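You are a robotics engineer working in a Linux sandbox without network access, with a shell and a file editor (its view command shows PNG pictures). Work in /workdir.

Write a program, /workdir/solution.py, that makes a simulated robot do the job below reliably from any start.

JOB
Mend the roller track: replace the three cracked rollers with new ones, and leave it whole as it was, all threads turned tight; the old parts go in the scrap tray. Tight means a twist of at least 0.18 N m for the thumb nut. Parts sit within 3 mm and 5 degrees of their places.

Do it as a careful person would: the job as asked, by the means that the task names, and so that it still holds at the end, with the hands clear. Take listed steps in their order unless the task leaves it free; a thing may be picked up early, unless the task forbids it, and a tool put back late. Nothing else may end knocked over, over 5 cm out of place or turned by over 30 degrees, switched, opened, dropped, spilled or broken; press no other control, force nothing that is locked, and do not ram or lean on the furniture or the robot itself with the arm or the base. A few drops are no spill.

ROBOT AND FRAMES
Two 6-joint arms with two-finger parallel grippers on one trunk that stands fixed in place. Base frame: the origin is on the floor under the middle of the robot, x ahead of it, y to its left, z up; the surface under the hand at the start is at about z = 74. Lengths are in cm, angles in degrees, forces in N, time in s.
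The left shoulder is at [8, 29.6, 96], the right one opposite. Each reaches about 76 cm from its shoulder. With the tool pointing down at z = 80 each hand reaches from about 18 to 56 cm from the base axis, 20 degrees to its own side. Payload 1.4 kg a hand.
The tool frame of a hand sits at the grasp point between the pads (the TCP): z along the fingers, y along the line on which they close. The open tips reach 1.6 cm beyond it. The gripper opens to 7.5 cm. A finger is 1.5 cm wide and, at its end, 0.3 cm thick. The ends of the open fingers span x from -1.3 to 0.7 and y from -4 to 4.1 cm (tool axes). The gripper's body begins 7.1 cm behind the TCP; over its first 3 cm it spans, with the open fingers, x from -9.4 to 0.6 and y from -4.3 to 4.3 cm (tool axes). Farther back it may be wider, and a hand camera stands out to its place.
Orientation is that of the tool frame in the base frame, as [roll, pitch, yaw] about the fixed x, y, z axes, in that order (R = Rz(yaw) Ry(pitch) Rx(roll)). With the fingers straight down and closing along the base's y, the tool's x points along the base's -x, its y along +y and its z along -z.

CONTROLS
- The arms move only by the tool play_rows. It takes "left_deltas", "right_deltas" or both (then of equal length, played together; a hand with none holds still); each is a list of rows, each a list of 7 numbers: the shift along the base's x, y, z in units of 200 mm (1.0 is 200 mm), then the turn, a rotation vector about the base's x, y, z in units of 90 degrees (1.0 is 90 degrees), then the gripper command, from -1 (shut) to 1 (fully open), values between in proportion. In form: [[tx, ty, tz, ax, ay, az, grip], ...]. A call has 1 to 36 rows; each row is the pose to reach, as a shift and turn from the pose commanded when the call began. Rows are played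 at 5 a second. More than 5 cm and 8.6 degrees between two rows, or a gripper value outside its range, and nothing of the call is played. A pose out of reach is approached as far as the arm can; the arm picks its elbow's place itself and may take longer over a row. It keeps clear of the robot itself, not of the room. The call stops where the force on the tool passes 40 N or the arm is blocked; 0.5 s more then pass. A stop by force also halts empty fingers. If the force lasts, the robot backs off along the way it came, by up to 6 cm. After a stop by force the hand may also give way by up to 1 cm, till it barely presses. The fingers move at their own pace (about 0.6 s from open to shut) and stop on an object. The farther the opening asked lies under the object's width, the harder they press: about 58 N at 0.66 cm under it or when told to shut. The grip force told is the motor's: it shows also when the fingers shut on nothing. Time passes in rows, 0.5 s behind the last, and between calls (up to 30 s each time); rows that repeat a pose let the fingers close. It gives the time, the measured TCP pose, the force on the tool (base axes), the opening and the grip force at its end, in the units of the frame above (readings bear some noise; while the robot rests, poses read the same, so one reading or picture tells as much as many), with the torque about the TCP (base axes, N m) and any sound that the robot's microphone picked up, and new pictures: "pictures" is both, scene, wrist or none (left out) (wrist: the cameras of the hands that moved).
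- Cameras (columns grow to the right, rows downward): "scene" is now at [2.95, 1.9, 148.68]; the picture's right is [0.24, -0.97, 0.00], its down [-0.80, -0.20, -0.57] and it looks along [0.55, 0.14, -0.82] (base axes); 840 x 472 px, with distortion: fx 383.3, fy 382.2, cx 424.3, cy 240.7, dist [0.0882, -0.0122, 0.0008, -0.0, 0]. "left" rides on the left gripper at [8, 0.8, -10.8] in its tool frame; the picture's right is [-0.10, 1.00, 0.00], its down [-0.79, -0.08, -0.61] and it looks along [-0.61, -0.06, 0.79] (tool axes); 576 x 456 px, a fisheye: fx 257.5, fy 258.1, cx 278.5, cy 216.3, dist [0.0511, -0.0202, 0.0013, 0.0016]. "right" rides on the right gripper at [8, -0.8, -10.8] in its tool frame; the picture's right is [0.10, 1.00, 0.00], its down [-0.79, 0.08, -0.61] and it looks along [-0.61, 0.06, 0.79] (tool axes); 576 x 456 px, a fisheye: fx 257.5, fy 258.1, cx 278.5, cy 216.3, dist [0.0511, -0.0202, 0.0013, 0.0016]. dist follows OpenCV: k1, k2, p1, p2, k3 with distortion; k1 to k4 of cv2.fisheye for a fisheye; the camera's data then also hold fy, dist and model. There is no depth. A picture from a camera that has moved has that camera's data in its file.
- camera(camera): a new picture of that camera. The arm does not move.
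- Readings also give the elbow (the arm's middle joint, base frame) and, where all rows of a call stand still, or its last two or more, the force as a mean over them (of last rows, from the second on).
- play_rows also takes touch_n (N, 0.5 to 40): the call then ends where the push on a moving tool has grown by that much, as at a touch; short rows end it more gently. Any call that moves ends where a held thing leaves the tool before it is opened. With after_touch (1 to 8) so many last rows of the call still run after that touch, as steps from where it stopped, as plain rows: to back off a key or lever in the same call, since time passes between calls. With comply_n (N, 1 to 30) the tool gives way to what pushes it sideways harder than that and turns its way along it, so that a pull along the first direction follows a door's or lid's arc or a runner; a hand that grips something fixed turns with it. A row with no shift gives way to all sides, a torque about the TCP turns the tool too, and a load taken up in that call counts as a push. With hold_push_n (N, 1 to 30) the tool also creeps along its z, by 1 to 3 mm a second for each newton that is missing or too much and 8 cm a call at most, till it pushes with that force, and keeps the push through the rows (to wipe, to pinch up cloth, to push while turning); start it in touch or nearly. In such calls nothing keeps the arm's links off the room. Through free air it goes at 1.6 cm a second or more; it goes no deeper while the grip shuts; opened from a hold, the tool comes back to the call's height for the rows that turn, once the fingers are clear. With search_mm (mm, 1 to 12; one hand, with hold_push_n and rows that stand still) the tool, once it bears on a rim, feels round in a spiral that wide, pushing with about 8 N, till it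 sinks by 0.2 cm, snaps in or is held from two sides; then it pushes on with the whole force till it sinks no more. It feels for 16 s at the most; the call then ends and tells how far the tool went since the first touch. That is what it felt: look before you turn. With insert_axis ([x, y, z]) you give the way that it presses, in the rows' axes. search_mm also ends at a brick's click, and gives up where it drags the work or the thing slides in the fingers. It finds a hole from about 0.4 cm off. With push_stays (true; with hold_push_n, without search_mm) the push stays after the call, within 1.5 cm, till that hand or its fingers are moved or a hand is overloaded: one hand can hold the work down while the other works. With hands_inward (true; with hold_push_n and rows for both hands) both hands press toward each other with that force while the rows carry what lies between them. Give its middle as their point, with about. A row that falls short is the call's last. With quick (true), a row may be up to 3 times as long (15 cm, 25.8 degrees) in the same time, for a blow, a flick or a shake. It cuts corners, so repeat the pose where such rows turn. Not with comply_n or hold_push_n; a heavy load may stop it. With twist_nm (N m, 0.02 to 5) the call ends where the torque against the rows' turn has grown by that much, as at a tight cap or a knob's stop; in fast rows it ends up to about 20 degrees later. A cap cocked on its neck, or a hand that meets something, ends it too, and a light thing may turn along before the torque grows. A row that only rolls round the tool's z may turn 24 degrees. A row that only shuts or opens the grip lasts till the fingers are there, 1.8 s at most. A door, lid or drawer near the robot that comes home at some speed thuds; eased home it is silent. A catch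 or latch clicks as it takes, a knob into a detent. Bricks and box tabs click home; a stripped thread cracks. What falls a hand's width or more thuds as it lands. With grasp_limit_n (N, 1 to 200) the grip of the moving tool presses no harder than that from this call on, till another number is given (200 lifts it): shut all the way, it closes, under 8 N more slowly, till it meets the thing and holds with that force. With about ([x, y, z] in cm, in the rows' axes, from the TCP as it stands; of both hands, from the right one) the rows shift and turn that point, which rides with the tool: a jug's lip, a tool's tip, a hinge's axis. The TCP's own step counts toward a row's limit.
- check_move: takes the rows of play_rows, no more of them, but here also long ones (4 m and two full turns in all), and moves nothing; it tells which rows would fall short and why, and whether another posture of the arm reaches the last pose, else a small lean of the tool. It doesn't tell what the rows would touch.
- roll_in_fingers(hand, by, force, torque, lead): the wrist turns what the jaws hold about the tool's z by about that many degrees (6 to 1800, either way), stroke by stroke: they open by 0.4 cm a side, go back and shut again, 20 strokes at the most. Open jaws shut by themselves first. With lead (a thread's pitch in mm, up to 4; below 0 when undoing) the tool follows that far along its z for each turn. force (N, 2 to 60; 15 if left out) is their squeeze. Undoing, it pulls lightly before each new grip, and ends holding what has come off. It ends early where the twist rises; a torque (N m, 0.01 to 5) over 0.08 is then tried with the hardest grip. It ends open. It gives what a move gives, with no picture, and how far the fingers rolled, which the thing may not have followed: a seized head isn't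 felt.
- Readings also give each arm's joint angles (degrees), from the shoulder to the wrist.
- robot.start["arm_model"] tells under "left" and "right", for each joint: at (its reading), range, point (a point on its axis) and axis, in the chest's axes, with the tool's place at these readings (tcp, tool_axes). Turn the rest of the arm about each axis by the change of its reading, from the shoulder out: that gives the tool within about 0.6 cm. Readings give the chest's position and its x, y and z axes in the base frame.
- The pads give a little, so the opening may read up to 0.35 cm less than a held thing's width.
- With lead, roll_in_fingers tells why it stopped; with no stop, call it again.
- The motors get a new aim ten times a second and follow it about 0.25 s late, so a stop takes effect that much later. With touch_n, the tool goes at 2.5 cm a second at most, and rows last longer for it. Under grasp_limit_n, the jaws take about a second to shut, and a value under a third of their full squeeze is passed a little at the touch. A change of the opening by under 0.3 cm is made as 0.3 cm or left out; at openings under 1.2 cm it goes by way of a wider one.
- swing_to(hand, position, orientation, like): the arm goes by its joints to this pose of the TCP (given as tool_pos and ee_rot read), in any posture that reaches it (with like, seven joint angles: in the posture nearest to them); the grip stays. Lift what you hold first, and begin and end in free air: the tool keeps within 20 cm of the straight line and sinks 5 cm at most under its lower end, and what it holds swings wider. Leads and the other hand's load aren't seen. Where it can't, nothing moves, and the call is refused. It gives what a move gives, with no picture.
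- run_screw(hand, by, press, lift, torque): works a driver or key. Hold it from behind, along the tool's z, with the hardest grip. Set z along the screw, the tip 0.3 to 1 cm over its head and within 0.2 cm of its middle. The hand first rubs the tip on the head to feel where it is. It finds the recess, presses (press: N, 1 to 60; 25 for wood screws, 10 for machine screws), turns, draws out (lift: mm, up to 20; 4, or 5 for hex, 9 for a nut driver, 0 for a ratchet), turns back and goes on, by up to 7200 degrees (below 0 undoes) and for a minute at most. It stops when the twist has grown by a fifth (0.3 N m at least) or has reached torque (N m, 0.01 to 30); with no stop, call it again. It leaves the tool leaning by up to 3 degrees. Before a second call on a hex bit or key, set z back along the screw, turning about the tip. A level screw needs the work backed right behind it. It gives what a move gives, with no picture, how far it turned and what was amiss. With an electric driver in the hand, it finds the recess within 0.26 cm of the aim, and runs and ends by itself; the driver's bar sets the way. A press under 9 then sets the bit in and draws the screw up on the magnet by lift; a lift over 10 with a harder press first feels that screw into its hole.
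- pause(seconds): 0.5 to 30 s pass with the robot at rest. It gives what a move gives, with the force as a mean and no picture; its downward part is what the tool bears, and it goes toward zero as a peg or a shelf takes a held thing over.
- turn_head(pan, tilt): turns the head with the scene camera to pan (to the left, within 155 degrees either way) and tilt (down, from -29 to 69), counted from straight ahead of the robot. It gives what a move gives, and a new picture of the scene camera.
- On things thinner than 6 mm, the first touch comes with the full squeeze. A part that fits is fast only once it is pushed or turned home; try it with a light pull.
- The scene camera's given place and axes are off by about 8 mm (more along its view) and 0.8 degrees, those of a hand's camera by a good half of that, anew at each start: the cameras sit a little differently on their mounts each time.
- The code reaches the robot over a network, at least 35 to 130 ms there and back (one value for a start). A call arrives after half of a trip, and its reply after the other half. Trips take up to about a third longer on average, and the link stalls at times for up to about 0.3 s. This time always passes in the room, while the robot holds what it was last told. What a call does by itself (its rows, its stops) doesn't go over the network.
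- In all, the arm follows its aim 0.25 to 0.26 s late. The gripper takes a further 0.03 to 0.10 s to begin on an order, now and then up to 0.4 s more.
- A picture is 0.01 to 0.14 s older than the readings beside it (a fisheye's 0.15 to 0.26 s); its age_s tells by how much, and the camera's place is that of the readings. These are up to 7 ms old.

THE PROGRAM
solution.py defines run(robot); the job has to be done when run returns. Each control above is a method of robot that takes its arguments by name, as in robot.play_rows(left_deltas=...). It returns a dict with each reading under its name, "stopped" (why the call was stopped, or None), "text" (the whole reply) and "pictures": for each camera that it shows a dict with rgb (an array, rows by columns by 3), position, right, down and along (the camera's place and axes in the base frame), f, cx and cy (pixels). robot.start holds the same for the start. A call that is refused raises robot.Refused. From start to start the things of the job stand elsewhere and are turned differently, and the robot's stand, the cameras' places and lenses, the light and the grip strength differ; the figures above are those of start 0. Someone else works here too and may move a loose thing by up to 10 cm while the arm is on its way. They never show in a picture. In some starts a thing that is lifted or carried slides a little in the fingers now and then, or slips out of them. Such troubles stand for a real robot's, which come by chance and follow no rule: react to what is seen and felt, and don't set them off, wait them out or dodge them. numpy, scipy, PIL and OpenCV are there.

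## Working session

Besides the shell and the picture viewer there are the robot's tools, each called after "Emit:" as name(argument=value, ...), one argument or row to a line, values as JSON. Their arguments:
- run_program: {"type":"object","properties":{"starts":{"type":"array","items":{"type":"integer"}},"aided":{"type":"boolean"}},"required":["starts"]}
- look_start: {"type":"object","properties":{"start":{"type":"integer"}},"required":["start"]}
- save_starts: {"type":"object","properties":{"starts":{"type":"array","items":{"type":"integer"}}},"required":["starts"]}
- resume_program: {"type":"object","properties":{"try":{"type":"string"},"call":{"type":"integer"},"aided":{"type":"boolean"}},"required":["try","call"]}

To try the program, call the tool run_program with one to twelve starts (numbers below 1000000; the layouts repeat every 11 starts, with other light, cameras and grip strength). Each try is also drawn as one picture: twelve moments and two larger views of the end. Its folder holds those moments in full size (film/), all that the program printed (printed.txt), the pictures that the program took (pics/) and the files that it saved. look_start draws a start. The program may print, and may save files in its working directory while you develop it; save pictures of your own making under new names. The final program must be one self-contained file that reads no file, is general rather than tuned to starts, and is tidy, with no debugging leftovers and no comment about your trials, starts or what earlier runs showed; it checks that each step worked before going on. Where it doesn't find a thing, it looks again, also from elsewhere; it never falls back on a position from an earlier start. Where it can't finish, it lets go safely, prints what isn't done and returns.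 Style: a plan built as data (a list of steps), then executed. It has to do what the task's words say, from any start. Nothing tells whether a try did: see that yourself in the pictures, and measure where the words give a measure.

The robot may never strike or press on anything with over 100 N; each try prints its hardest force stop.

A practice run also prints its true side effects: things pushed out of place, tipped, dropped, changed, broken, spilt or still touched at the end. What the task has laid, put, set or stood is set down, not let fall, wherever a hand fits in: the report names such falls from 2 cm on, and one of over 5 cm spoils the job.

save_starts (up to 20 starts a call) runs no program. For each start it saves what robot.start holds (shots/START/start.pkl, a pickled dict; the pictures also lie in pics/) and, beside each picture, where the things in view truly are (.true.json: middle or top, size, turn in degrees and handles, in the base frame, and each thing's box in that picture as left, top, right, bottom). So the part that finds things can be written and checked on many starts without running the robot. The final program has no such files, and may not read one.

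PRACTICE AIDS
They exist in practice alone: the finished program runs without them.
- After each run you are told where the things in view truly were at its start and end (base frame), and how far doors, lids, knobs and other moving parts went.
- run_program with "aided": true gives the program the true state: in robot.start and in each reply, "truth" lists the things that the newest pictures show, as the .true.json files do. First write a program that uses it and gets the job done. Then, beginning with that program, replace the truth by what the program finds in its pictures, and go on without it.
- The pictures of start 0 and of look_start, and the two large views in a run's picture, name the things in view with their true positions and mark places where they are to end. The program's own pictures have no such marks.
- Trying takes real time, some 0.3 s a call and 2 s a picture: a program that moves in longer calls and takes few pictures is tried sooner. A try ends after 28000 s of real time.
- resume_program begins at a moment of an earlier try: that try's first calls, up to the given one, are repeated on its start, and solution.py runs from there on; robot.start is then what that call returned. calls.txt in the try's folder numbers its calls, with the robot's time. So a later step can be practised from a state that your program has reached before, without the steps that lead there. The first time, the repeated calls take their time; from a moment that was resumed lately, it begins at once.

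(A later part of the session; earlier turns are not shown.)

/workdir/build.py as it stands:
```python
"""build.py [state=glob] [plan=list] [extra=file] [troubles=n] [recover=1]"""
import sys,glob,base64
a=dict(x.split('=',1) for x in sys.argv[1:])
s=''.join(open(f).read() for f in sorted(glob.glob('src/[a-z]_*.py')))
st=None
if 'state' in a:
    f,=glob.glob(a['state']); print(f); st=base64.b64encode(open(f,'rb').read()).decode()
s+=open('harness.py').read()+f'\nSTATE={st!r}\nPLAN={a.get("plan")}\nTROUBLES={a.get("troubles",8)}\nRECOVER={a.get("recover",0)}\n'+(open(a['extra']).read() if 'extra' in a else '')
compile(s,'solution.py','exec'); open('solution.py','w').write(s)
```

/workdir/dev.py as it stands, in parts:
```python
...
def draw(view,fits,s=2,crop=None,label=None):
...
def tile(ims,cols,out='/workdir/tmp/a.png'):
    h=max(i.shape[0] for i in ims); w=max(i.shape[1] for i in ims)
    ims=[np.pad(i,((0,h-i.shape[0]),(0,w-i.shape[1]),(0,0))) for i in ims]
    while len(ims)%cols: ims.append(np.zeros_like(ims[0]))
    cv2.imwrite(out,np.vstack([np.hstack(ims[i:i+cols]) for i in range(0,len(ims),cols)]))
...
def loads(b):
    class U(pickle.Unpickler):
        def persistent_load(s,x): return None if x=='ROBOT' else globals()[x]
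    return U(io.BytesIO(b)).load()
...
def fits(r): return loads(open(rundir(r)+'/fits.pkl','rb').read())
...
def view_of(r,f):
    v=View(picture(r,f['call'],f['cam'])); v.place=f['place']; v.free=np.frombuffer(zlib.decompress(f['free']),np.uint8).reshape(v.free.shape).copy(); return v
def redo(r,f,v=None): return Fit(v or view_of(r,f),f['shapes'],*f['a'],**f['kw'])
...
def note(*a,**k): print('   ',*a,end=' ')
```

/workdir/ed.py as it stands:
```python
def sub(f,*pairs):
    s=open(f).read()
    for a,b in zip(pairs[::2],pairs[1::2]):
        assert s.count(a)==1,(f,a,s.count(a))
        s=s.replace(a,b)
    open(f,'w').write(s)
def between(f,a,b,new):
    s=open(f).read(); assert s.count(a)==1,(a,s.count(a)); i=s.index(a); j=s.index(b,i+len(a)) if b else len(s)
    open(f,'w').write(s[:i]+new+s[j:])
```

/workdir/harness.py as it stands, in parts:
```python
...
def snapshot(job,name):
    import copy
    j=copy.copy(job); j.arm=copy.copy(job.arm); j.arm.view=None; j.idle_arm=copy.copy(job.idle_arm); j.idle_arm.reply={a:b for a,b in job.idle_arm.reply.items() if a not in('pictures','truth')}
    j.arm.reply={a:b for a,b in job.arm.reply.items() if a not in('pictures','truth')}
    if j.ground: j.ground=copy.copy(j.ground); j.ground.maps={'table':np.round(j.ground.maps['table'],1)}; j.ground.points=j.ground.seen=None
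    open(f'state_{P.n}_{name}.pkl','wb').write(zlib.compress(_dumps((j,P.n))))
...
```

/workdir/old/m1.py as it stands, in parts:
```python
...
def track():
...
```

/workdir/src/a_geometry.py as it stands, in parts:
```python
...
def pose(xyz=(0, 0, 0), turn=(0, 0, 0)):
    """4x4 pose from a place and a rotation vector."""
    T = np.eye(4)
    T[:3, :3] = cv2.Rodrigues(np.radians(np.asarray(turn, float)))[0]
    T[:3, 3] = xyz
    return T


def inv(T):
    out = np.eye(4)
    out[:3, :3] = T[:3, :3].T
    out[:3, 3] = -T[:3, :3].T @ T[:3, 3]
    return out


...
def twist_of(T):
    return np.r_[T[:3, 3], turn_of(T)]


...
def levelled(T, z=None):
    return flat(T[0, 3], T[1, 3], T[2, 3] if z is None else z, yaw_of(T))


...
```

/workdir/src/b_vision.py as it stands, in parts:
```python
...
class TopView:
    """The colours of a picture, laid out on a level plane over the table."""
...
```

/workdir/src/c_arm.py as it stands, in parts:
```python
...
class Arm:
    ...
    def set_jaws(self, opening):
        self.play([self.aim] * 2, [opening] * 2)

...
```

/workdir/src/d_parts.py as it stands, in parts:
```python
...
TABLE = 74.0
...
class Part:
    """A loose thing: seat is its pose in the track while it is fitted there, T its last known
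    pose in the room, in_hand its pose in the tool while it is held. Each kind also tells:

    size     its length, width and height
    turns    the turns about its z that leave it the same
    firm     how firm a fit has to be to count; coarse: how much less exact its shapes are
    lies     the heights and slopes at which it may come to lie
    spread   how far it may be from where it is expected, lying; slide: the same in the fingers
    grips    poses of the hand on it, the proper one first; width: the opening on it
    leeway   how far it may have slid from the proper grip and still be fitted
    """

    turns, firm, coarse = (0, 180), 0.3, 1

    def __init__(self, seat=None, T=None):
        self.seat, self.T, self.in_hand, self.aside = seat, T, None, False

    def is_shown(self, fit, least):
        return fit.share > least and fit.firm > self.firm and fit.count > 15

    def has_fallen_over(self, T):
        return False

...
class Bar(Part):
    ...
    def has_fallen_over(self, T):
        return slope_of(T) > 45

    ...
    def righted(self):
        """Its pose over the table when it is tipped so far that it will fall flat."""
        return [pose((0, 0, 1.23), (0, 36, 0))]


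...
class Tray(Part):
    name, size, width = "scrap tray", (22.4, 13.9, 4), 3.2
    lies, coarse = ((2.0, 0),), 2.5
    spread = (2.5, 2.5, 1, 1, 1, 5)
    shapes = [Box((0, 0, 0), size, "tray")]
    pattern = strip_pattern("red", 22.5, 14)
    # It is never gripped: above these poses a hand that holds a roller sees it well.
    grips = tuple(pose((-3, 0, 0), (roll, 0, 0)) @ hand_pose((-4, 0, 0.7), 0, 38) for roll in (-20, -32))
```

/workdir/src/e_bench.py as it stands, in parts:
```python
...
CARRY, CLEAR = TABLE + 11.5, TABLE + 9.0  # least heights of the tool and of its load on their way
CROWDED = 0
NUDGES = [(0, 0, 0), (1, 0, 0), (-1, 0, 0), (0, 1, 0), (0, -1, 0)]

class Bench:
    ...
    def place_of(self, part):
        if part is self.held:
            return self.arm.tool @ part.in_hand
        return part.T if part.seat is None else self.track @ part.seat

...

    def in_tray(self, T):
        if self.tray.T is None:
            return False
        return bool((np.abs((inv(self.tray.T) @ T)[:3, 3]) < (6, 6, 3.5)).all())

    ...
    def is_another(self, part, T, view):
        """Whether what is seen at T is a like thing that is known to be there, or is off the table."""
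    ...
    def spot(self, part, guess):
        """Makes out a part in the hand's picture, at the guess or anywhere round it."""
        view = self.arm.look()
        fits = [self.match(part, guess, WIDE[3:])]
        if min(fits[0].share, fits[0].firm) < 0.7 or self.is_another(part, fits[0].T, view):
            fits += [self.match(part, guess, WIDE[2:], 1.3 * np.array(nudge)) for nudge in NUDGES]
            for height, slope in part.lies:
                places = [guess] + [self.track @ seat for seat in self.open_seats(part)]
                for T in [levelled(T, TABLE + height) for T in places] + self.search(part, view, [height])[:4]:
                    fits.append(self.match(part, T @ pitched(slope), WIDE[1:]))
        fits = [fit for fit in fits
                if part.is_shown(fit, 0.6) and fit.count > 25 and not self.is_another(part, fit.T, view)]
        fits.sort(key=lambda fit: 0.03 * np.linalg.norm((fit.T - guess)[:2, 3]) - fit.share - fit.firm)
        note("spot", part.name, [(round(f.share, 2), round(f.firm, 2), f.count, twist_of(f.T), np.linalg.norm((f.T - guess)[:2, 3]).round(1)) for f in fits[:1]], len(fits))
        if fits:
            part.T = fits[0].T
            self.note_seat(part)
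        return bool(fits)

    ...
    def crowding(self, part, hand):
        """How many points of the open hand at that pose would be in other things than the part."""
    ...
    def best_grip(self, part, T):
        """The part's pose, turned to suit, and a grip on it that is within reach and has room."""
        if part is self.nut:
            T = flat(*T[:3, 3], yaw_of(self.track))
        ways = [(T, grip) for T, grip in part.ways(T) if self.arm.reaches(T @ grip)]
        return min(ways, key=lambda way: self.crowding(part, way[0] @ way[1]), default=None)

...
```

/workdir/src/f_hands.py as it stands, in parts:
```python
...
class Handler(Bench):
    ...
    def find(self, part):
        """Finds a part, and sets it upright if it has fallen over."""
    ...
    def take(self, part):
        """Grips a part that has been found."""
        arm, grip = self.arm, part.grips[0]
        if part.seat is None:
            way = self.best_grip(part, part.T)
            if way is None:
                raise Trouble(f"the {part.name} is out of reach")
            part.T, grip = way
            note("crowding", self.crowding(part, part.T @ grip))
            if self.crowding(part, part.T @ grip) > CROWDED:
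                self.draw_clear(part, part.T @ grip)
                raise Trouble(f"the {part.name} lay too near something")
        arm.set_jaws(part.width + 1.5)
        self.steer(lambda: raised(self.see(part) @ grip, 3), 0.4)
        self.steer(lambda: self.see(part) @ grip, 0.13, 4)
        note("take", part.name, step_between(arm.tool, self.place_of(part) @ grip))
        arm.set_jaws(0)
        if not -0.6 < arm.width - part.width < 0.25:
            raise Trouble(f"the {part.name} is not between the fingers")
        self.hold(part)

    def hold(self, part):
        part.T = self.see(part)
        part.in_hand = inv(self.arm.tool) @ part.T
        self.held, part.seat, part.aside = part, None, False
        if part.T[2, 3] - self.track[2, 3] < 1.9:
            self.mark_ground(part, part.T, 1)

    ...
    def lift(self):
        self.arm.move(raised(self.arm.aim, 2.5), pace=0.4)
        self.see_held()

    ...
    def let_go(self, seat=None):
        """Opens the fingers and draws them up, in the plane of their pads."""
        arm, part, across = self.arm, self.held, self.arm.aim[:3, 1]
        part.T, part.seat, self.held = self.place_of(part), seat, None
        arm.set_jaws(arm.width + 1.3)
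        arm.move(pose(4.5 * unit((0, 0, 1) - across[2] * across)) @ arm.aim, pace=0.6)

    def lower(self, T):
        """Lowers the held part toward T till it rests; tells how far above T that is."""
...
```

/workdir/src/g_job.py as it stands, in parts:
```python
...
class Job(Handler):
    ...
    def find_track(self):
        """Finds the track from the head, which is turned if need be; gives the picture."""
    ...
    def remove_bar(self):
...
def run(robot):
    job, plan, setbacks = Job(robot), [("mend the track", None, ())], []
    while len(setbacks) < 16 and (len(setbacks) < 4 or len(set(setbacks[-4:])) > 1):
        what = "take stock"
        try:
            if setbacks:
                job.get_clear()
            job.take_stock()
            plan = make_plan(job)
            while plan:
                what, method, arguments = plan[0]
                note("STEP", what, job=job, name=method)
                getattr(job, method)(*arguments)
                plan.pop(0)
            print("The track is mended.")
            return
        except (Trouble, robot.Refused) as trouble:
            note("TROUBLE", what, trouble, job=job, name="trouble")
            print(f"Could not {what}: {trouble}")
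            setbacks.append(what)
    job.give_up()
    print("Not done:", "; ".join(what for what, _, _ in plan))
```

```bash
cd /workdir; cat > lg <<'E'
#!/bin/bash
cat runs/$1*/log.txt | sed 's/np.float64//g;s/array//g;s/  */ /g' | cut -c1-${2:-170}
E
chmod +x lg; ./lg 025 | tail -n +7
```

```text
[138 318s] spot guide bar [(1.0, 1.0, 255, ([35.81, 9.39, 74.93, -0.98, -0.7 , 4.05]), (0.2))] 1
[138 318s] crowding 0
[149 334s] take guide bar [ 0.01 0.06 0.06 0.11 -0.04 0. ]
[155 344s] DROPPED -14 0 3 -60 0
[160 354s] track in scene (0.9401690996820125, 722)
[160 354s] truth [([43.6, 11.8, 74.8], -84.0, 0), ([63.4, 13.4, 79.4], -85.0, 0)]
[162 361s] spot guide bar [(1.0, 1.0, 255, ([43.88, 11.19, 75.03, -0.93, 0.2 , 4.44]), (2.1))] 4
[162 361s] FOUND [-11.39 0.03 1.03 -0.92 0.23 0.07]
[162 361s] STEP once
[164 365s] spot guide bar [(1.0, 1.0, 255, ([43.93, 11.31, 74.95, -0.93, -0.27, 4.58]), (0.1))] 1
[164 365s] truth [([43.6, 11.8, 74.8], -84.0, 0), ([63.4, 13.4, 79.4], -85.0, 0)]
[164 365s] crowding 5
[171 377s] on top [42.81 11.14 77.5 ] [-0.4 0.2 4. ]
[172 381s] drawn [40. 10.69 77.51] [1.5 0.2 3.6]
[172 381s] FAILED the guide bar lay too near something [('take', 1079)]
[177 388s] spot guide bar [(0.99, 0.99, 203, ([41.57, 10.98, 75.01, -0.73, -0.05, 4.33]), (1.4))] 7
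[177 388s] truth [([41.2, 11.6, 74.8], -85.0, 0), ([63.4, 13.4, 79.4], -85.0, 0)]
[177 388s] crowding 0
[188 405s] take guide bar [ 0.09 -0.09 0.05 -0.09 -0.26 0.16]
[191 408s] !! ['stopped in row 3 (left hand): the held thing left the tool; the commanded pose is now the measured one']
[191 408s] FAILED stopped in row 3 (left hand): the held thing left the tool [('lift', 1101), ('move', 511), ('play', 483)]
[196 415s] spot guide bar [(1.0, 1.0, 244, ([41.5 , 11. , 74.95, -0.76, -0.02, 3.75]), (0.2))] 12
[196 415s] truth [([41.2, 11.6, 74.8], -85.0, 0), ([63.4, 13.4, 79.4], -85.0, 0)]
[196 415s] crowding 0
[207 432s] take guide bar [ 0.07 -0. -0.04 -0.28 -0.32 -0.12]
[215 443s] lowered guide bar [ 0.04 -0.12 0. -0.73 -0.07 0.02] [-2.1 1.9 0.4]
[218 445s] PUT ASIDE
[218 445s] END
```

```bash
cd /workdir; python - <<'E'
from ed import *
sub('src/e_bench.py','''        if min(fits[0].share, fits[0].firm) < 0.7 or self.is_another(part, fits[0].T, view):''',
'''        if min(fits[0].share, fits[0].firm) < 0.7 or part.has_fallen_over(guess) or self.is_another(part, fits[0].T, view):''',
'''        fits.sort(key=lambda fit: 0.03 * np.linalg.norm((fit.T - guess)[:2, 3]) - fit.share - fit.firm)''',
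'''        fits.sort(key=lambda fit: 0.03 * np.linalg.norm((fit.T - guess)[:2, 3]) + 0.35 * part.has_fallen_over(fit.T)
                  - fit.share - fit.firm)''','CROWDED = 0\n','')
sub('src/f_hands.py','if self.crowding(part, part.T @ grip) > CROWDED:','if self.crowding(part, part.T @ grip) and self.is_on_table(part):',
'if part.T[2, 3] - self.track[2, 3] < 1.9:','if self.is_on_table(part):')
sub('src/e_bench.py','''    def in_tray(self, T):''','''    def is_on_table(self, part):
        return (part.T - self.track)[2, 3] < part.lies[0][0] + 1.0 and not self.in_tray(part.T)

    def in_tray(self, T):''')
E
cat > t10.py <<'E'
from dev import *
for s in range(15,27):
    out=[]
    for f in sorted(glob.glob(f'runs/022_start{s}/state_*_fit_roller.pkl')):
        j,n=loads(zlib.decompress(open(f,'rb').read()))
        for r in j.rollers:
            if r.seat is None and not r.cracked:
                w=j.best_grip(r,r.T); out.append((j.crowding(r,w[0]@w[1]),int(j.is_on_table(r)),round(float((r.T-j.track)[2,3]),1)))
    print(s,out)
E
python t10.py; grep -h "spot sound" runs/022*/log.txt | python -c "
import sys,re
print([float(l.split('array([')[1].split(',')[2]) for l in sys.stdin])"
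python build.py state='runs/022_start18/state_109_remove_bar.pkl' plan="[('drops','bar',[(-14.5,0,1.5,-65,0),(-12,0,9,0,0),(-8.7,2,9,0,0),(-6,0,9,0,5),(-10,0,9,0,-4)])]" extra=x4.py
```

```text
15 [(0, 1, 1.8), (0, 1, 1.8), (0, 1, 1.8), (0, 1, 1.9), (0, 1, 1.9), (0, 1, 2.3)]
16 [(0, 1, 2.5), (0, 1, 2.5), (0, 1, 2.5), (0, 1, 2.3), (0, 1, 2.3), (0, 1, 2.1)]
17 [(0, 1, 2.6), (0, 1, 2.6), (0, 1, 2.6), (0, 1, 2.3), (0, 1, 2.3), (0, 1, 2.0)]
18 []
19 [(0, 1, 2.4), (0, 1, 2.4), (0, 1, 2.4), (0, 1, 2.4), (0, 1, 2.4), (0, 1, 2.4), (0, 1, 2.2), (0, 1, 2.2), (0, 1, 2.4)]
20 [(0, 1, 2.4), (0, 1, 2.4), (0, 1, 2.4), (0, 1, 2.4), (0, 1, 2.4), (0, 1, 2.4)]
21 [(0, 1, 2.5), (0, 1, 2.5), (0, 1, 2.5), (0, 1, 2.3), (0, 1, 2.3), (0, 1, 2.0)]
22 [(0, 1, 2.4), (0, 1, 2.4), (0, 1, 2.4), (0, 1, 1.3), (0, 1, 1.3), (0, 1, 1.9)]
23 [(0, 1, 2.3), (0, 1, 2.3), (0, 1, 2.3), (0, 1, 2.4), (0, 1, 2.4), (0, 1, 2.4)]
24 [(0, 1, 2.2), (0, 1, 2.2), (0, 1, 2.2), (0, 1, 2.5), (0, 1, 2.5), (0, 1, 2.6)]
25 [(0, 1, 2.2), (0, 1, 2.2), (0, 1, 2.2), (0, 1, 2.2), (0, 1, 2.2), (0, 1, 2.4)]
26 [(0, 1, 2.4), (0, 1, 2.4), (0, 1, 2.4), (0, 1, 2.2), (0, 1, 2.2), (0, 1, 2.2), (0, 1, 2.1), (0, 1, 2.1), (0, 1, 2.3)]
[76.81, 76.76, 76.77, 76.27, 76.25, 76.19, 76.21, 76.11, 76.01, 76.37, 76.43, 76.47, 76.35, 76.31, 76.4, 76.13, 76.15, 76.13, 77.08, 77.08, 77.13, 76.25, 76.29, 76.34, 76.78, 76.9, 76.95, 76.52, 76.6, 76.67, 76.54, 76.61, 76.64]
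runs/022_start18/state_109_remove_bar.pkl
```

Emit:
resume_program(
  try="022_start18",
  call=109,
  aided=true,
)

```text
start 18: the program ran to its end; ended at 511 s after 142 calls; force stops 0; side effects: none; picture: runs/026_start18/film.png
truly, at the start (base frame, cm): track frame middle [54.8, 12.6, 77.6], turned -85.0 degrees; blue roller middle [41.7, 47.7, 76.4], turned -78.0 degrees; blue roller middle [54.1, 20.4, 78.0], turned -85.0 degrees; blue roller middle [42.8, 42.6, 76.4], turned -78.0 degrees; blue roller middle [55.0, 10.0, 78.0], turned -85.0 degrees; blue roller middle [55.5, 4.8, 78.0], turned -85.0 degrees; blue roller middle [43.9, 37.6, 76.4], turned -78.0 degrees; guide bar middle [46.1, 11.8, 79.4], turned -85.0 degrees; guide bar middle [63.5, 13.4, 79.4], turned -85.0 degrees; thumb nut middle [46.1, 11.8, 80.9], turned -85.0 degrees; thumb nut middle [63.5, 13.4, 80.9], turned -85.0 degrees; cracked roller middle [53.6, 25.6, 78.0], turned -85.0 degrees; cracked roller middle [54.6, 15.2, 78.0], turned -85.0 degrees; cracked roller middle [56.0, -0.3, 78.0], turned -85.0 degrees; scrap top [52.8, -13.3, 74.4], turned -90.0 degrees; roller rest middle [42.8, 42.6, 74.6], turned -78.0 degrees
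truly, at the end (base frame, cm): track frame middle [54.8, 12.6, 77.6], turned -85.0 degrees; blue roller middle [41.7, 47.7, 76.4], turned -78.0 degrees; blue roller middle [54.1, 20.5, 78.0], turned -85.0 degrees; blue roller middle [42.8, 42.6, 76.4], turned -78.0 degrees; blue roller middle [55.0, 10.1, 78.0], turned -85.0 degrees; blue roller middle [55.5, 4.9, 78.0], turned -85.0 degrees; blue roller middle [43.9, 37.6, 76.4], turned -78.0 degrees; guide bar middle [41.6, 11.8, 74.8], turned -89.0 degrees; guide bar middle [63.4, 13.4, 79.4], turned -85.0 degrees; thumb nut middle [35.1, 11.6, 74.7], turned -117.0 degrees; thumb nut middle [63.4, 13.4, 80.9], turned -85.0 degrees; cracked roller middle [53.6, 25.6, 78.0], turned -85.0 degrees; cracked roller middle [54.7, 15.3, 78.0], turned -85.0 degrees; cracked roller middle [56.0, -0.3, 78.0], turned -85.0 degrees; scrap top [52.8, -13.3, 74.4], turned -90.0 degrees; glasses case middle [37.8, -42.0, 75.8], turned -3.0 degrees
The track is mended.
pics 51 real 226s
```

```bash
cd /workdir; ./lg 026 | tail -n +9 | grep -v "track in\|take guide"
```

```text
[151 336s] !! ["left hand out of reach, approached as far as the arm can: row 21 (row 21: the arm would meet the robot's body; short by 1.3 cm and 0.0 degrees)"]
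[152 337s] !! ["left hand out of reach, approached as far as the arm can: row 1 (row 1: the arm would meet the robot's body; short by 2.1 cm and 2.0 degrees)"]
[153 337s] !! ["left hand out of reach, approached as far as the arm can: row 1 (row 1: the arm would meet the robot's body; short by 1.7 cm and 1.0 degrees)"]
[154 338s] !! ["left hand out of reach, approached as far as the arm can: row 1 (row 1: the arm would meet the robot's body; short by 2.1 cm and 2.0 degrees)"]
[155 339s] !! ["left hand out of reach, approached as far as the arm can: row 1 (row 1: the arm would meet the robot's body; short by 1.8 cm and 1.0 degrees)"]
[156 340s] !! ["left hand out of reach, approached as far as the arm can: row 1 (row 1: the arm would meet the robot's body; short by 2.1 cm and 2.0 degrees)"]
[157 340s] !! ["left hand out of reach, approached as far as the arm can: row 1 (row 1: the arm would meet the robot's body; short by 1.8 cm and 2.0 degrees)"]
[158 341s] !! ["left hand out of reach, approached as far as the arm can: row 1 (row 1: the arm would meet the robot's body; short by 2.0 cm and 2.0 degrees)"]
[159 342s] !! ["left hand out of reach, approached as far as the arm can: row 1 (row 1: the arm would meet the robot's body; short by 1.9 cm and 2.0 degrees)"]
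[160 343s] !! ["left hand out of reach, approached as far as the arm can: row 1 (row 1: the arm would meet the robot's body; short by 2.0 cm and 2.0 degrees)"]
[161 344s] DROPPED -14.5 0 1.5 -65 0
[166 355s] truth [([43.7, 11.6, 74.8], -86.0, 0), ([63.4, 13.4, 79.4], -85.0, 0)]
[168 362s] spot guide bar [(0.99, 0.96, 256, ([44.07, 10.98, 74.9 , -1.26, -0.42, 3.38]), (2.8))] 2
[168 362s] FOUND [-11.23 -0.19 0.9 -1.27 -0.37 -0.99]
[170 366s] spot guide bar [(0.99, 0.98, 253, ([44.08, 11.08, 74.88, -1.01, -0.59, 3.41]), (0.1))] 1
[170 366s] crowding 5
[177 378s] on top [43.02 11.11 77.5 ] [-0.6 0.2 2. ]
[178 381s] drawn [40.01 10.65 77.55] [0.6 0.4 3.9]
[178 381s] FAILED the guide bar lay too near something [('take', 1082)]
[183 389s] spot guide bar [(1.0, 1.0, 255, ([39.94, 10.68, 74.8 , -0.84, -1.12, 1.29]), (0.4))] 1
[183 389s] crowding 0
[200 412s] DROPPED -8.7 2 9 0 0
[205 421s] truth [([43.9, 14.0, 74.8], -85.0, 0), ([63.4, 13.4, 79.4], -85.0, 0)]
[207 428s] spot guide bar [(1.0, 1.0, 153, ([44.29, 13.59, 74.85, -0.66, -0.05, 4.09]), (0.2))] 5
[207 428s] FOUND [-10.8 2.39 0.85 -0.66 -0.03 -0.29]
[209 432s] spot guide bar [(1.0, 1.0, 152, ([44.33, 13.63, 74.87, -0.63, -0.07, 4.17]), (0.1))] 1
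[209 432s] crowding 5
[217 447s] on top [43.58 12.96 77.44] [-1.7 0.3 6.2]
[218 450s] drawn [41.26 12.49 77.46] [1.5 0.8 3.7]
[218 450s] FAILED the guide bar lay too near something [('take', 1082)]
[223 458s] spot guide bar [(0.99, 0.93, 249, ([39.9 , 13.5 , 74.73, -0.86, -0.4 , 2.11]), (1.1))] 1
[223 458s] crowding 0
[240 481s] DROPPED -10 0 9 0 -4
[245 490s] truth [([41.6, 11.8, 74.8], -89.0, 180), ([63.4, 13.4, 79.4], -85.0, 0)]
[247 497s] spot guide bar [] 0
[251 510s] spot guide bar [(1.0, 1.0, 257, ([41.94, 11.23, 74.85, -0.64, -0.12, 0.04]), (0.3))] 1
[251 510s] FOUND [-13.33 0.22 0.85 -0.65 -0.09 -4.32]
[251 510s] END
```

```bash
cd /workdir; python - <<'E'
from ed import *
sub('src/d_parts.py','pose((0, 0, 1.23), (0, 36, 0))','pose((0, 0, 1.25), (0, 40, 0))')
sub('src/g_job.py','''    while len(setbacks) < 16 and (len(setbacks) < 4 or len(set(setbacks[-4:])) > 1):''','''    while len(setbacks) < 20 and (len(setbacks) < 6 or len(set(setbacks[-6:])) > 1):''')
E
python build.py state='runs/022_start18/state_128_trouble.pkl' recover=1
```

```text
runs/022_start18/state_128_trouble.pkl
```

Emit:
resume_program(
  try="022_start18",
  call=128,
)

```text
start 18: the program ran to its end; ended at 1064 s after 406 calls; force stops 0; side effects: none; picture: runs/027_start18/film.png
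truly, at the start (base frame, cm): track frame middle [54.8, 12.6, 77.6], turned -85.0 degrees; blue roller middle [41.7, 47.7, 76.4], turned -78.0 degrees; blue roller middle [54.1, 20.4, 78.0], turned -85.0 degrees; blue roller middle [42.8, 42.6, 76.4], turned -78.0 degrees; blue roller middle [55.0, 10.0, 78.0], turned -85.0 degrees; blue roller middle [55.5, 4.8, 78.0], turned -85.0 degrees; blue roller middle [43.9, 37.6, 76.4], turned -78.0 degrees; guide bar middle [46.1, 11.8, 79.4], turned -85.0 degrees; guide bar middle [63.5, 13.4, 79.4], turned -85.0 degrees; thumb nut middle [46.1, 11.8, 80.9], turned -85.0 degrees; thumb nut middle [63.5, 13.4, 80.9], turned -85.0 degrees; cracked roller middle [53.6, 25.6, 78.0], turned -85.0 degrees; cracked roller middle [54.6, 15.2, 78.0], turned -85.0 degrees; cracked roller middle [56.0, -0.3, 78.0], turned -85.0 degrees; scrap top [52.8, -13.3, 74.4], turned -90.0 degrees; roller rest middle [42.8, 42.6, 74.6], turned -78.0 degrees
truly, at the end (base frame, cm): track frame middle [54.8, 12.6, 77.6], turned -85.0 degrees; blue roller middle [54.7, 15.3, 78.0], turned -85.0 degrees; blue roller middle [54.1, 20.5, 78.0], turned -85.0 degrees; blue roller middle [56.1, -0.2, 78.0], turned -85.0 degrees; blue roller middle [55.0, 10.1, 78.0], turned -85.0 degrees; blue roller middle [55.5, 4.9, 78.0], turned -85.0 degrees; blue roller middle [53.8, 25.7, 78.0], turned -85.0 degrees; guide bar middle [46.1, 11.7, 79.4], turned -84.0 degrees; guide bar middle [63.4, 13.4, 79.4], turned -85.0 degrees; thumb nut middle [46.1, 11.8, 80.9], turned 13.0 degrees; thumb nut middle [63.4, 13.4, 80.9], turned -85.0 degrees; cracked roller middle [53.1, -17.9, 76.0], turned -90.0 degrees; cracked roller middle [53.2, -9.5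, 76.0], turned -95.0 degrees; cracked roller middle [53.2, -13.2, 76.0], turned -91.0 degrees; scrap top [52.8, -13.2, 74.4], turned -91.0 degrees; glasses case middle [37.8, -42.0, 75.8], turned -3.0 degrees
The track is mended.
pics 132 real 1195s
```

```bash
cd /workdir; ./lg 027 | head -32; ./lg 027 | grep "TROUBLE\|spot scrap\|lane\|!!\|lowered"
```

```text
[132 312s] track in scene (0.9367974713448114, 719)
[136 325s] lowered guide bar [-0.51 -0.01 0.26 0.01 0.87 0.15] [-2.2 1.6 2.1]
[141 334s] sits sound roller 7.8 0.88 90 0.19
[143 338s] sits sound roller -2.6 0.94 94 0.24
[143 338s] sits sound roller -7.8 0.91 101 0.14
[143 338s] STEP scrap cracked roller 1
[145 342s] sits cracked roller 13.0 0.91 99 0.09
[153 352s] take cracked roller [-0.06 0. 0.06 -0.03 -0.09 0.05]
[157 357s] draw [ 8.94 12.97 3.98] [-0.8 -0.1 -0.8]
[159 360s] draw [ 8.61 12.97 3.95] [0.7 0.4 0.6]
[161 363s] draw [ 7.67 13.01 3.61] [ 0.1 1.3 -1.2]
[163 366s] draw [ 6.32 12.99 3.85] [ 0.7 -0.3 -1. ]
[167 374s] spot scrap tray [] 0
[172 391s] spot scrap tray [(0.79, 0.42, 172, ([ 53.22, -14.68, 77.31, -0.71, -1.4 , -0.27]), (2.2))] 8
[172 391s] tray 00000000000000000000000000000000000000000000000000000000000000000
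[172 391s] lane -3.9
[176 401s] lowered cracked roller [ 0.07 -0.09 0.08 0.12 -0.31 -0.2 ] [ 0.8 -0.5 1.2]
[178 403s] STEP fit a sound roller as number 1
[180 411s] spot sound roller [(0.87, 0.82, 207, ([44.44, 38.51, 77.01, 0.31, -2.91, 12.27]), (1.3))] 1
[180 411s] crowding 0
[186 418s] take sound roller [-0.09 0.02 -0.03 0. 0.13 -0.22]
[190 421s] slid sound roller [-0.06 -0.01 -0.03 0.02 0.16 -0.07]
[194 428s] before [ 7.21 12.99 4.65] [-0.02 7.97 -0.02]
[197 434s] pushed [ 8.51 12.89 4.04] [ 0.8 -0.1 -1.6]
[199 437s] down [ 9.05 12.91 3.99] [ 0.08 8.4 -0.19] [-1.6 -0.1 1.9]
[201 440s] down [ 9.17 12.98 4. ] [-0.03 3.64 -0.23] [-0.8 -0.5 -1.1]
[203 443s] down [ 9.28 12.95 4.2 ] [-0.19 -0.84 -0.25] [-0.9 0.1 0.4]
[207 448s] sits sound roller 13.0 0.91 106 0.33
[207 448s] STEP scrap cracked roller 3
[209 452s] sits cracked roller 2.6 0.93 105 0.08
[217 462s] take cracked roller [-0.03 -0.02 0.06 0.07 -0.06 -0.22]
[221 466s] draw [9.01 2.57 3.97] [ 0.1 -1.1 -1.4]
[136 325s] lowered guide bar [-0.51 -0.01 0.26 0.01 0.87 0.15] [-2.2 1.6 2.1]
[167 374s] spot scrap tray [] 0
[172 391s] spot scrap tray [(0.79, 0.42, 172, ([ 53.22, -14.68, 77.31, -0.71, -1.4 , -0.27]), (2.2))] 8
[172 391s] lane -3.9
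[176 401s] lowered cracked roller [ 0.07 -0.09 0.08 0.12 -0.31 -0.2 ] [ 0.8 -0.5 1.2]
[231 482s] spot scrap tray [(0.71, 0.4, 185, ([ 53.26, -14.84, 77.38, -1.23, -1.6 , -0.31]), (0.2))] 8
[231 482s] lane 3.1
[235 492s] lowered cracked roller [ 0.03 0.04 0.07 -0.04 -0.56 0.2 ] [ 0.2 0. -0.5]
[294 584s] spot scrap tray [(0.78, 0.55, 194, ([ 53.25, -14.55, 77.32, -1.44, -1.64, -0.86]), (0.3))] 7
[294 584s] lane -0.7
[298 594s] lowered cracked roller [-0. 0.12 0.01 0.06 -0.33 -0.03] [ 0.7 0.6 -0.1]
[431 844s] !! ['stopped in row 4 (left hand): the torque grew by the amount asked; the commanded pose is now the measured one']
[468 914s] !! ['stopped in row 6 (left hand): the torque grew by the amount asked; the commanded pose is now the measured one']
[517 1032s] !! ['stopped in row 16 (left hand): the torque grew by the amount asked; the commanded pose is now the measured one']
```

```bash
cd /workdir; cat > t10.py <<'E'
from dev import *
F,C=fits('027')
ims=[]
for c in (167,231):
    fs=[f for f in F if f['call']==c]; v=view_of('027',fs[0]); qs=[redo('027',f,v) for f in fs]
    print([(round(q.share,2),round(q.firm,2)) for q in qs]); ims.append(draw(v,[max(qs,key=lambda q:q.share)],1.2,(0,0,576,330)))
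tile(ims,2)
E
python t10.py
cat >> x4.py <<'E'
def tip(self,name,att,at):
    part=getattr(self,name)
    if name=='bar' and part.seat is not None: self.remove_bar()
    self.find(part); self.take(part); self.lift()
    self.lower(self.track@pose(at)@pose(turn=att)); self.arm.set_jaws(self.arm.width+0.5); self.let_go(); part.T=levelled(part.T); part.aside=False
    self.ground = TopView(self.find_track(), TABLE); self.track = levelled(self.track, TABLE)
    note('truth',[(t['centre'],t['yaw'],t.get('tilt')) for t in P.truth or [] if t['name']==part.name])
    snapshot(self,'tipped')
    self.find(part); note('FOUND',twist_of(inv(self.track)@self.place_of(part)))
    note('truth',[(t['centre'],t['yaw'],t.get('tilt')) for t in P.truth or [] if t['name']==part.name])
Job.tip=tip
E
python build.py state='runs/022_start23/state_*_remove_bar.pkl' plan="[('tip','bar',(0,-64,0),(-19,8,1.25))]" extra=x4.py
```

```text
[(0.59, 0.38), (0.59, 0.38), (0.59, 0.38), (0.65, 0.3), (0.59, 0.38), (0.63, 0.27), (0.65, 0.3), (0.49, 0.4), (0.16, 0.05)]
[(0.7, 0.39), (0.7, 0.39), (0.71, 0.4), (0.71, 0.4), (0.7, 0.39), (0.7, 0.39), (0.7, 0.4), (0.7, 0.4)]
runs/022_start23/state_102_remove_bar.pkl
```

View /workdir/tmp/a.png

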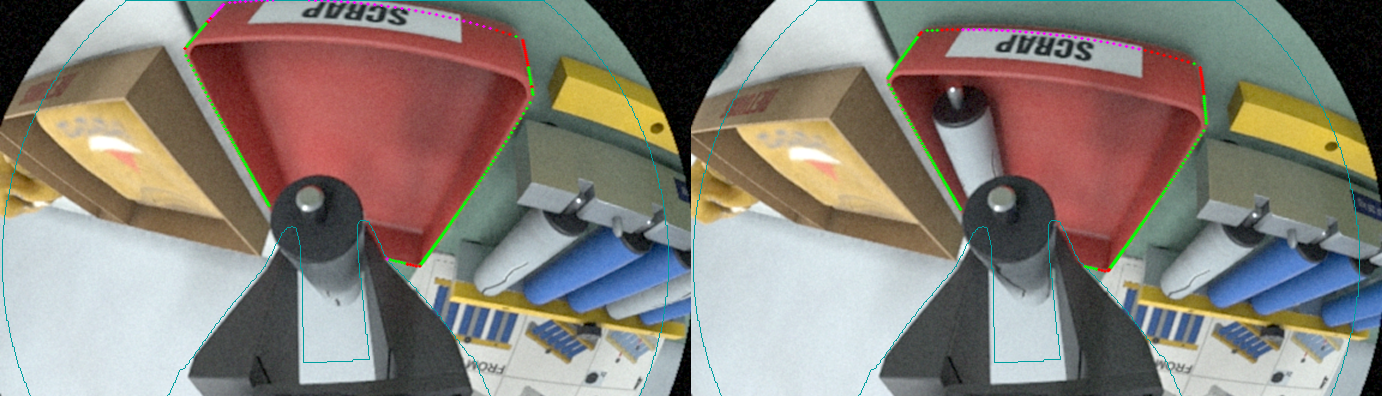

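```bash
cd /workdir; python - <<'E'
from ed import *
sub('src/d_parts.py','''    firm     how firm a fit has to be to count; coarse: how much less exact its shapes are
''','''    coarse   how much less exact than usual its shapes are
''',"turns, firm, coarse = (0, 180), 0.3, 1","turns, coarse = (0, 180), 1","fit.firm > self.firm and","fit.firm > 0.3 and",
'''0, 38) for roll in (-20, -32))
''','''0, 38) for roll in (-20, -32))

    def is_shown(self, fit, least):
        return fit.share > 0.5 and fit.firm > 0.2
''','pose((-3, 0, 0), (roll, 0, 0))','pose((-4, 0, 0), (roll, 0, 0))')
E
python build.py state='runs/022_start23/state_*_remove_bar.pkl' plan="[('tip','bar',(0,-64,0),(-17,9,1.25))]" extra=x4.py
```

```text
runs/022_start23/state_102_remove_bar.pkl
```

Emit:
resume_program(
  try="022_start23",
  call=102,
  aided=true,
)

```text
start 23: the program ran to its end; ended at 1147 s after 515 calls; force stops 0; side effects: none; picture: runs/028_start23/film.png
truly, at the start (base frame, cm): track frame middle [55.5, 19.2, 77.6], turned -86.0 degrees; blue roller middle [49.3, 51.7, 76.4], turned -95.0 degrees; blue roller middle [54.9, 27.0, 78.0], turned -86.0 degrees; blue roller middle [48.9, 46.5, 76.4], turned -95.0 degrees; blue roller middle [55.6, 16.6, 78.0], turned -86.0 degrees; blue roller middle [56.0, 11.4, 78.0], turned -86.0 degrees; blue roller middle [48.5, 41.3, 76.4], turned -95.0 degrees; guide bar middle [46.8, 18.6, 79.4], turned -86.0 degrees; guide bar middle [64.1, 19.8, 79.4], turned -86.0 degrees; thumb nut middle [46.8, 18.6, 80.9], turned -86.0 degrees; thumb nut middle [64.1, 19.8, 80.9], turned -86.0 degrees; cracked roller middle [54.5, 32.2, 78.0], turned -86.0 degrees; cracked roller middle [55.3, 21.8, 78.0], turned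 -86.0 degrees; cracked roller middle [56.4, 6.2, 78.0], turned -86.0 degrees; scrap top [57.8, -8.3, 74.4], turned -90.0 degrees; roller rest middle [48.9, 46.4, 74.6], turned -95.0 degrees
truly, at the end (base frame, cm): track frame middle [55.4, 19.2, 77.6], turned -86.0 degrees; blue roller middle [56.5, 6.3, 78.0], turned -86.0 degrees; blue roller middle [54.9, 26.9, 78.0], turned -86.0 degrees; blue roller middle [55.1, 21.9, 78.0], turned -86.0 degrees; blue roller middle [55.7, 16.5, 78.0], turned 94.0 degrees; blue roller middle [56.0, 11.3, 78.0], turned -86.0 degrees; blue roller middle [54.4, 32.2, 78.0], turned -86.0 degrees; guide bar middle [46.7, 18.5, 79.4], turned -86.0 degrees; guide bar middle [64.1, 19.8, 79.4], turned -86.0 degrees; thumb nut middle [39.7, 18.1, 75.5], turned 93.0 degrees; thumb nut middle [64.1, 19.8, 80.9], turned -86.0 degrees; cracked roller middle [57.4, -13.2, 76.0], turned -91.0 degrees; cracked roller middle [57.8, -4.8, 76.0], turned -99.0 degrees; cracked roller middle [57.4, -9.2, 76.0], turned -91.0 degrees; scrap top [57.7, -8.1, 74.4], turned -91.0 degrees; glasses case middle [42.8, -37.0, 75.8], turned -3.0 degrees
Could not tip: the guide bar is not between the fingers
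Could not start the thumb nut: the thumb nut is not where it was
Could not start the thumb nut: row 1 steps farther than a row can; nothing moved
Could not start the thumb nut: row 1 steps farther than a row can; nothing moved
Could not start the thumb nut: the thumb nut is not where it was
Could not start the thumb nut: the thumb nut is not where it was
Could not start the thumb nut: row 1 steps farther than a row can; nothing moved
Not done: start the thumb nut; tighten the thumb nut; check the rollers once more; look the track over and clear the hand
pics 191 real 1320s
```

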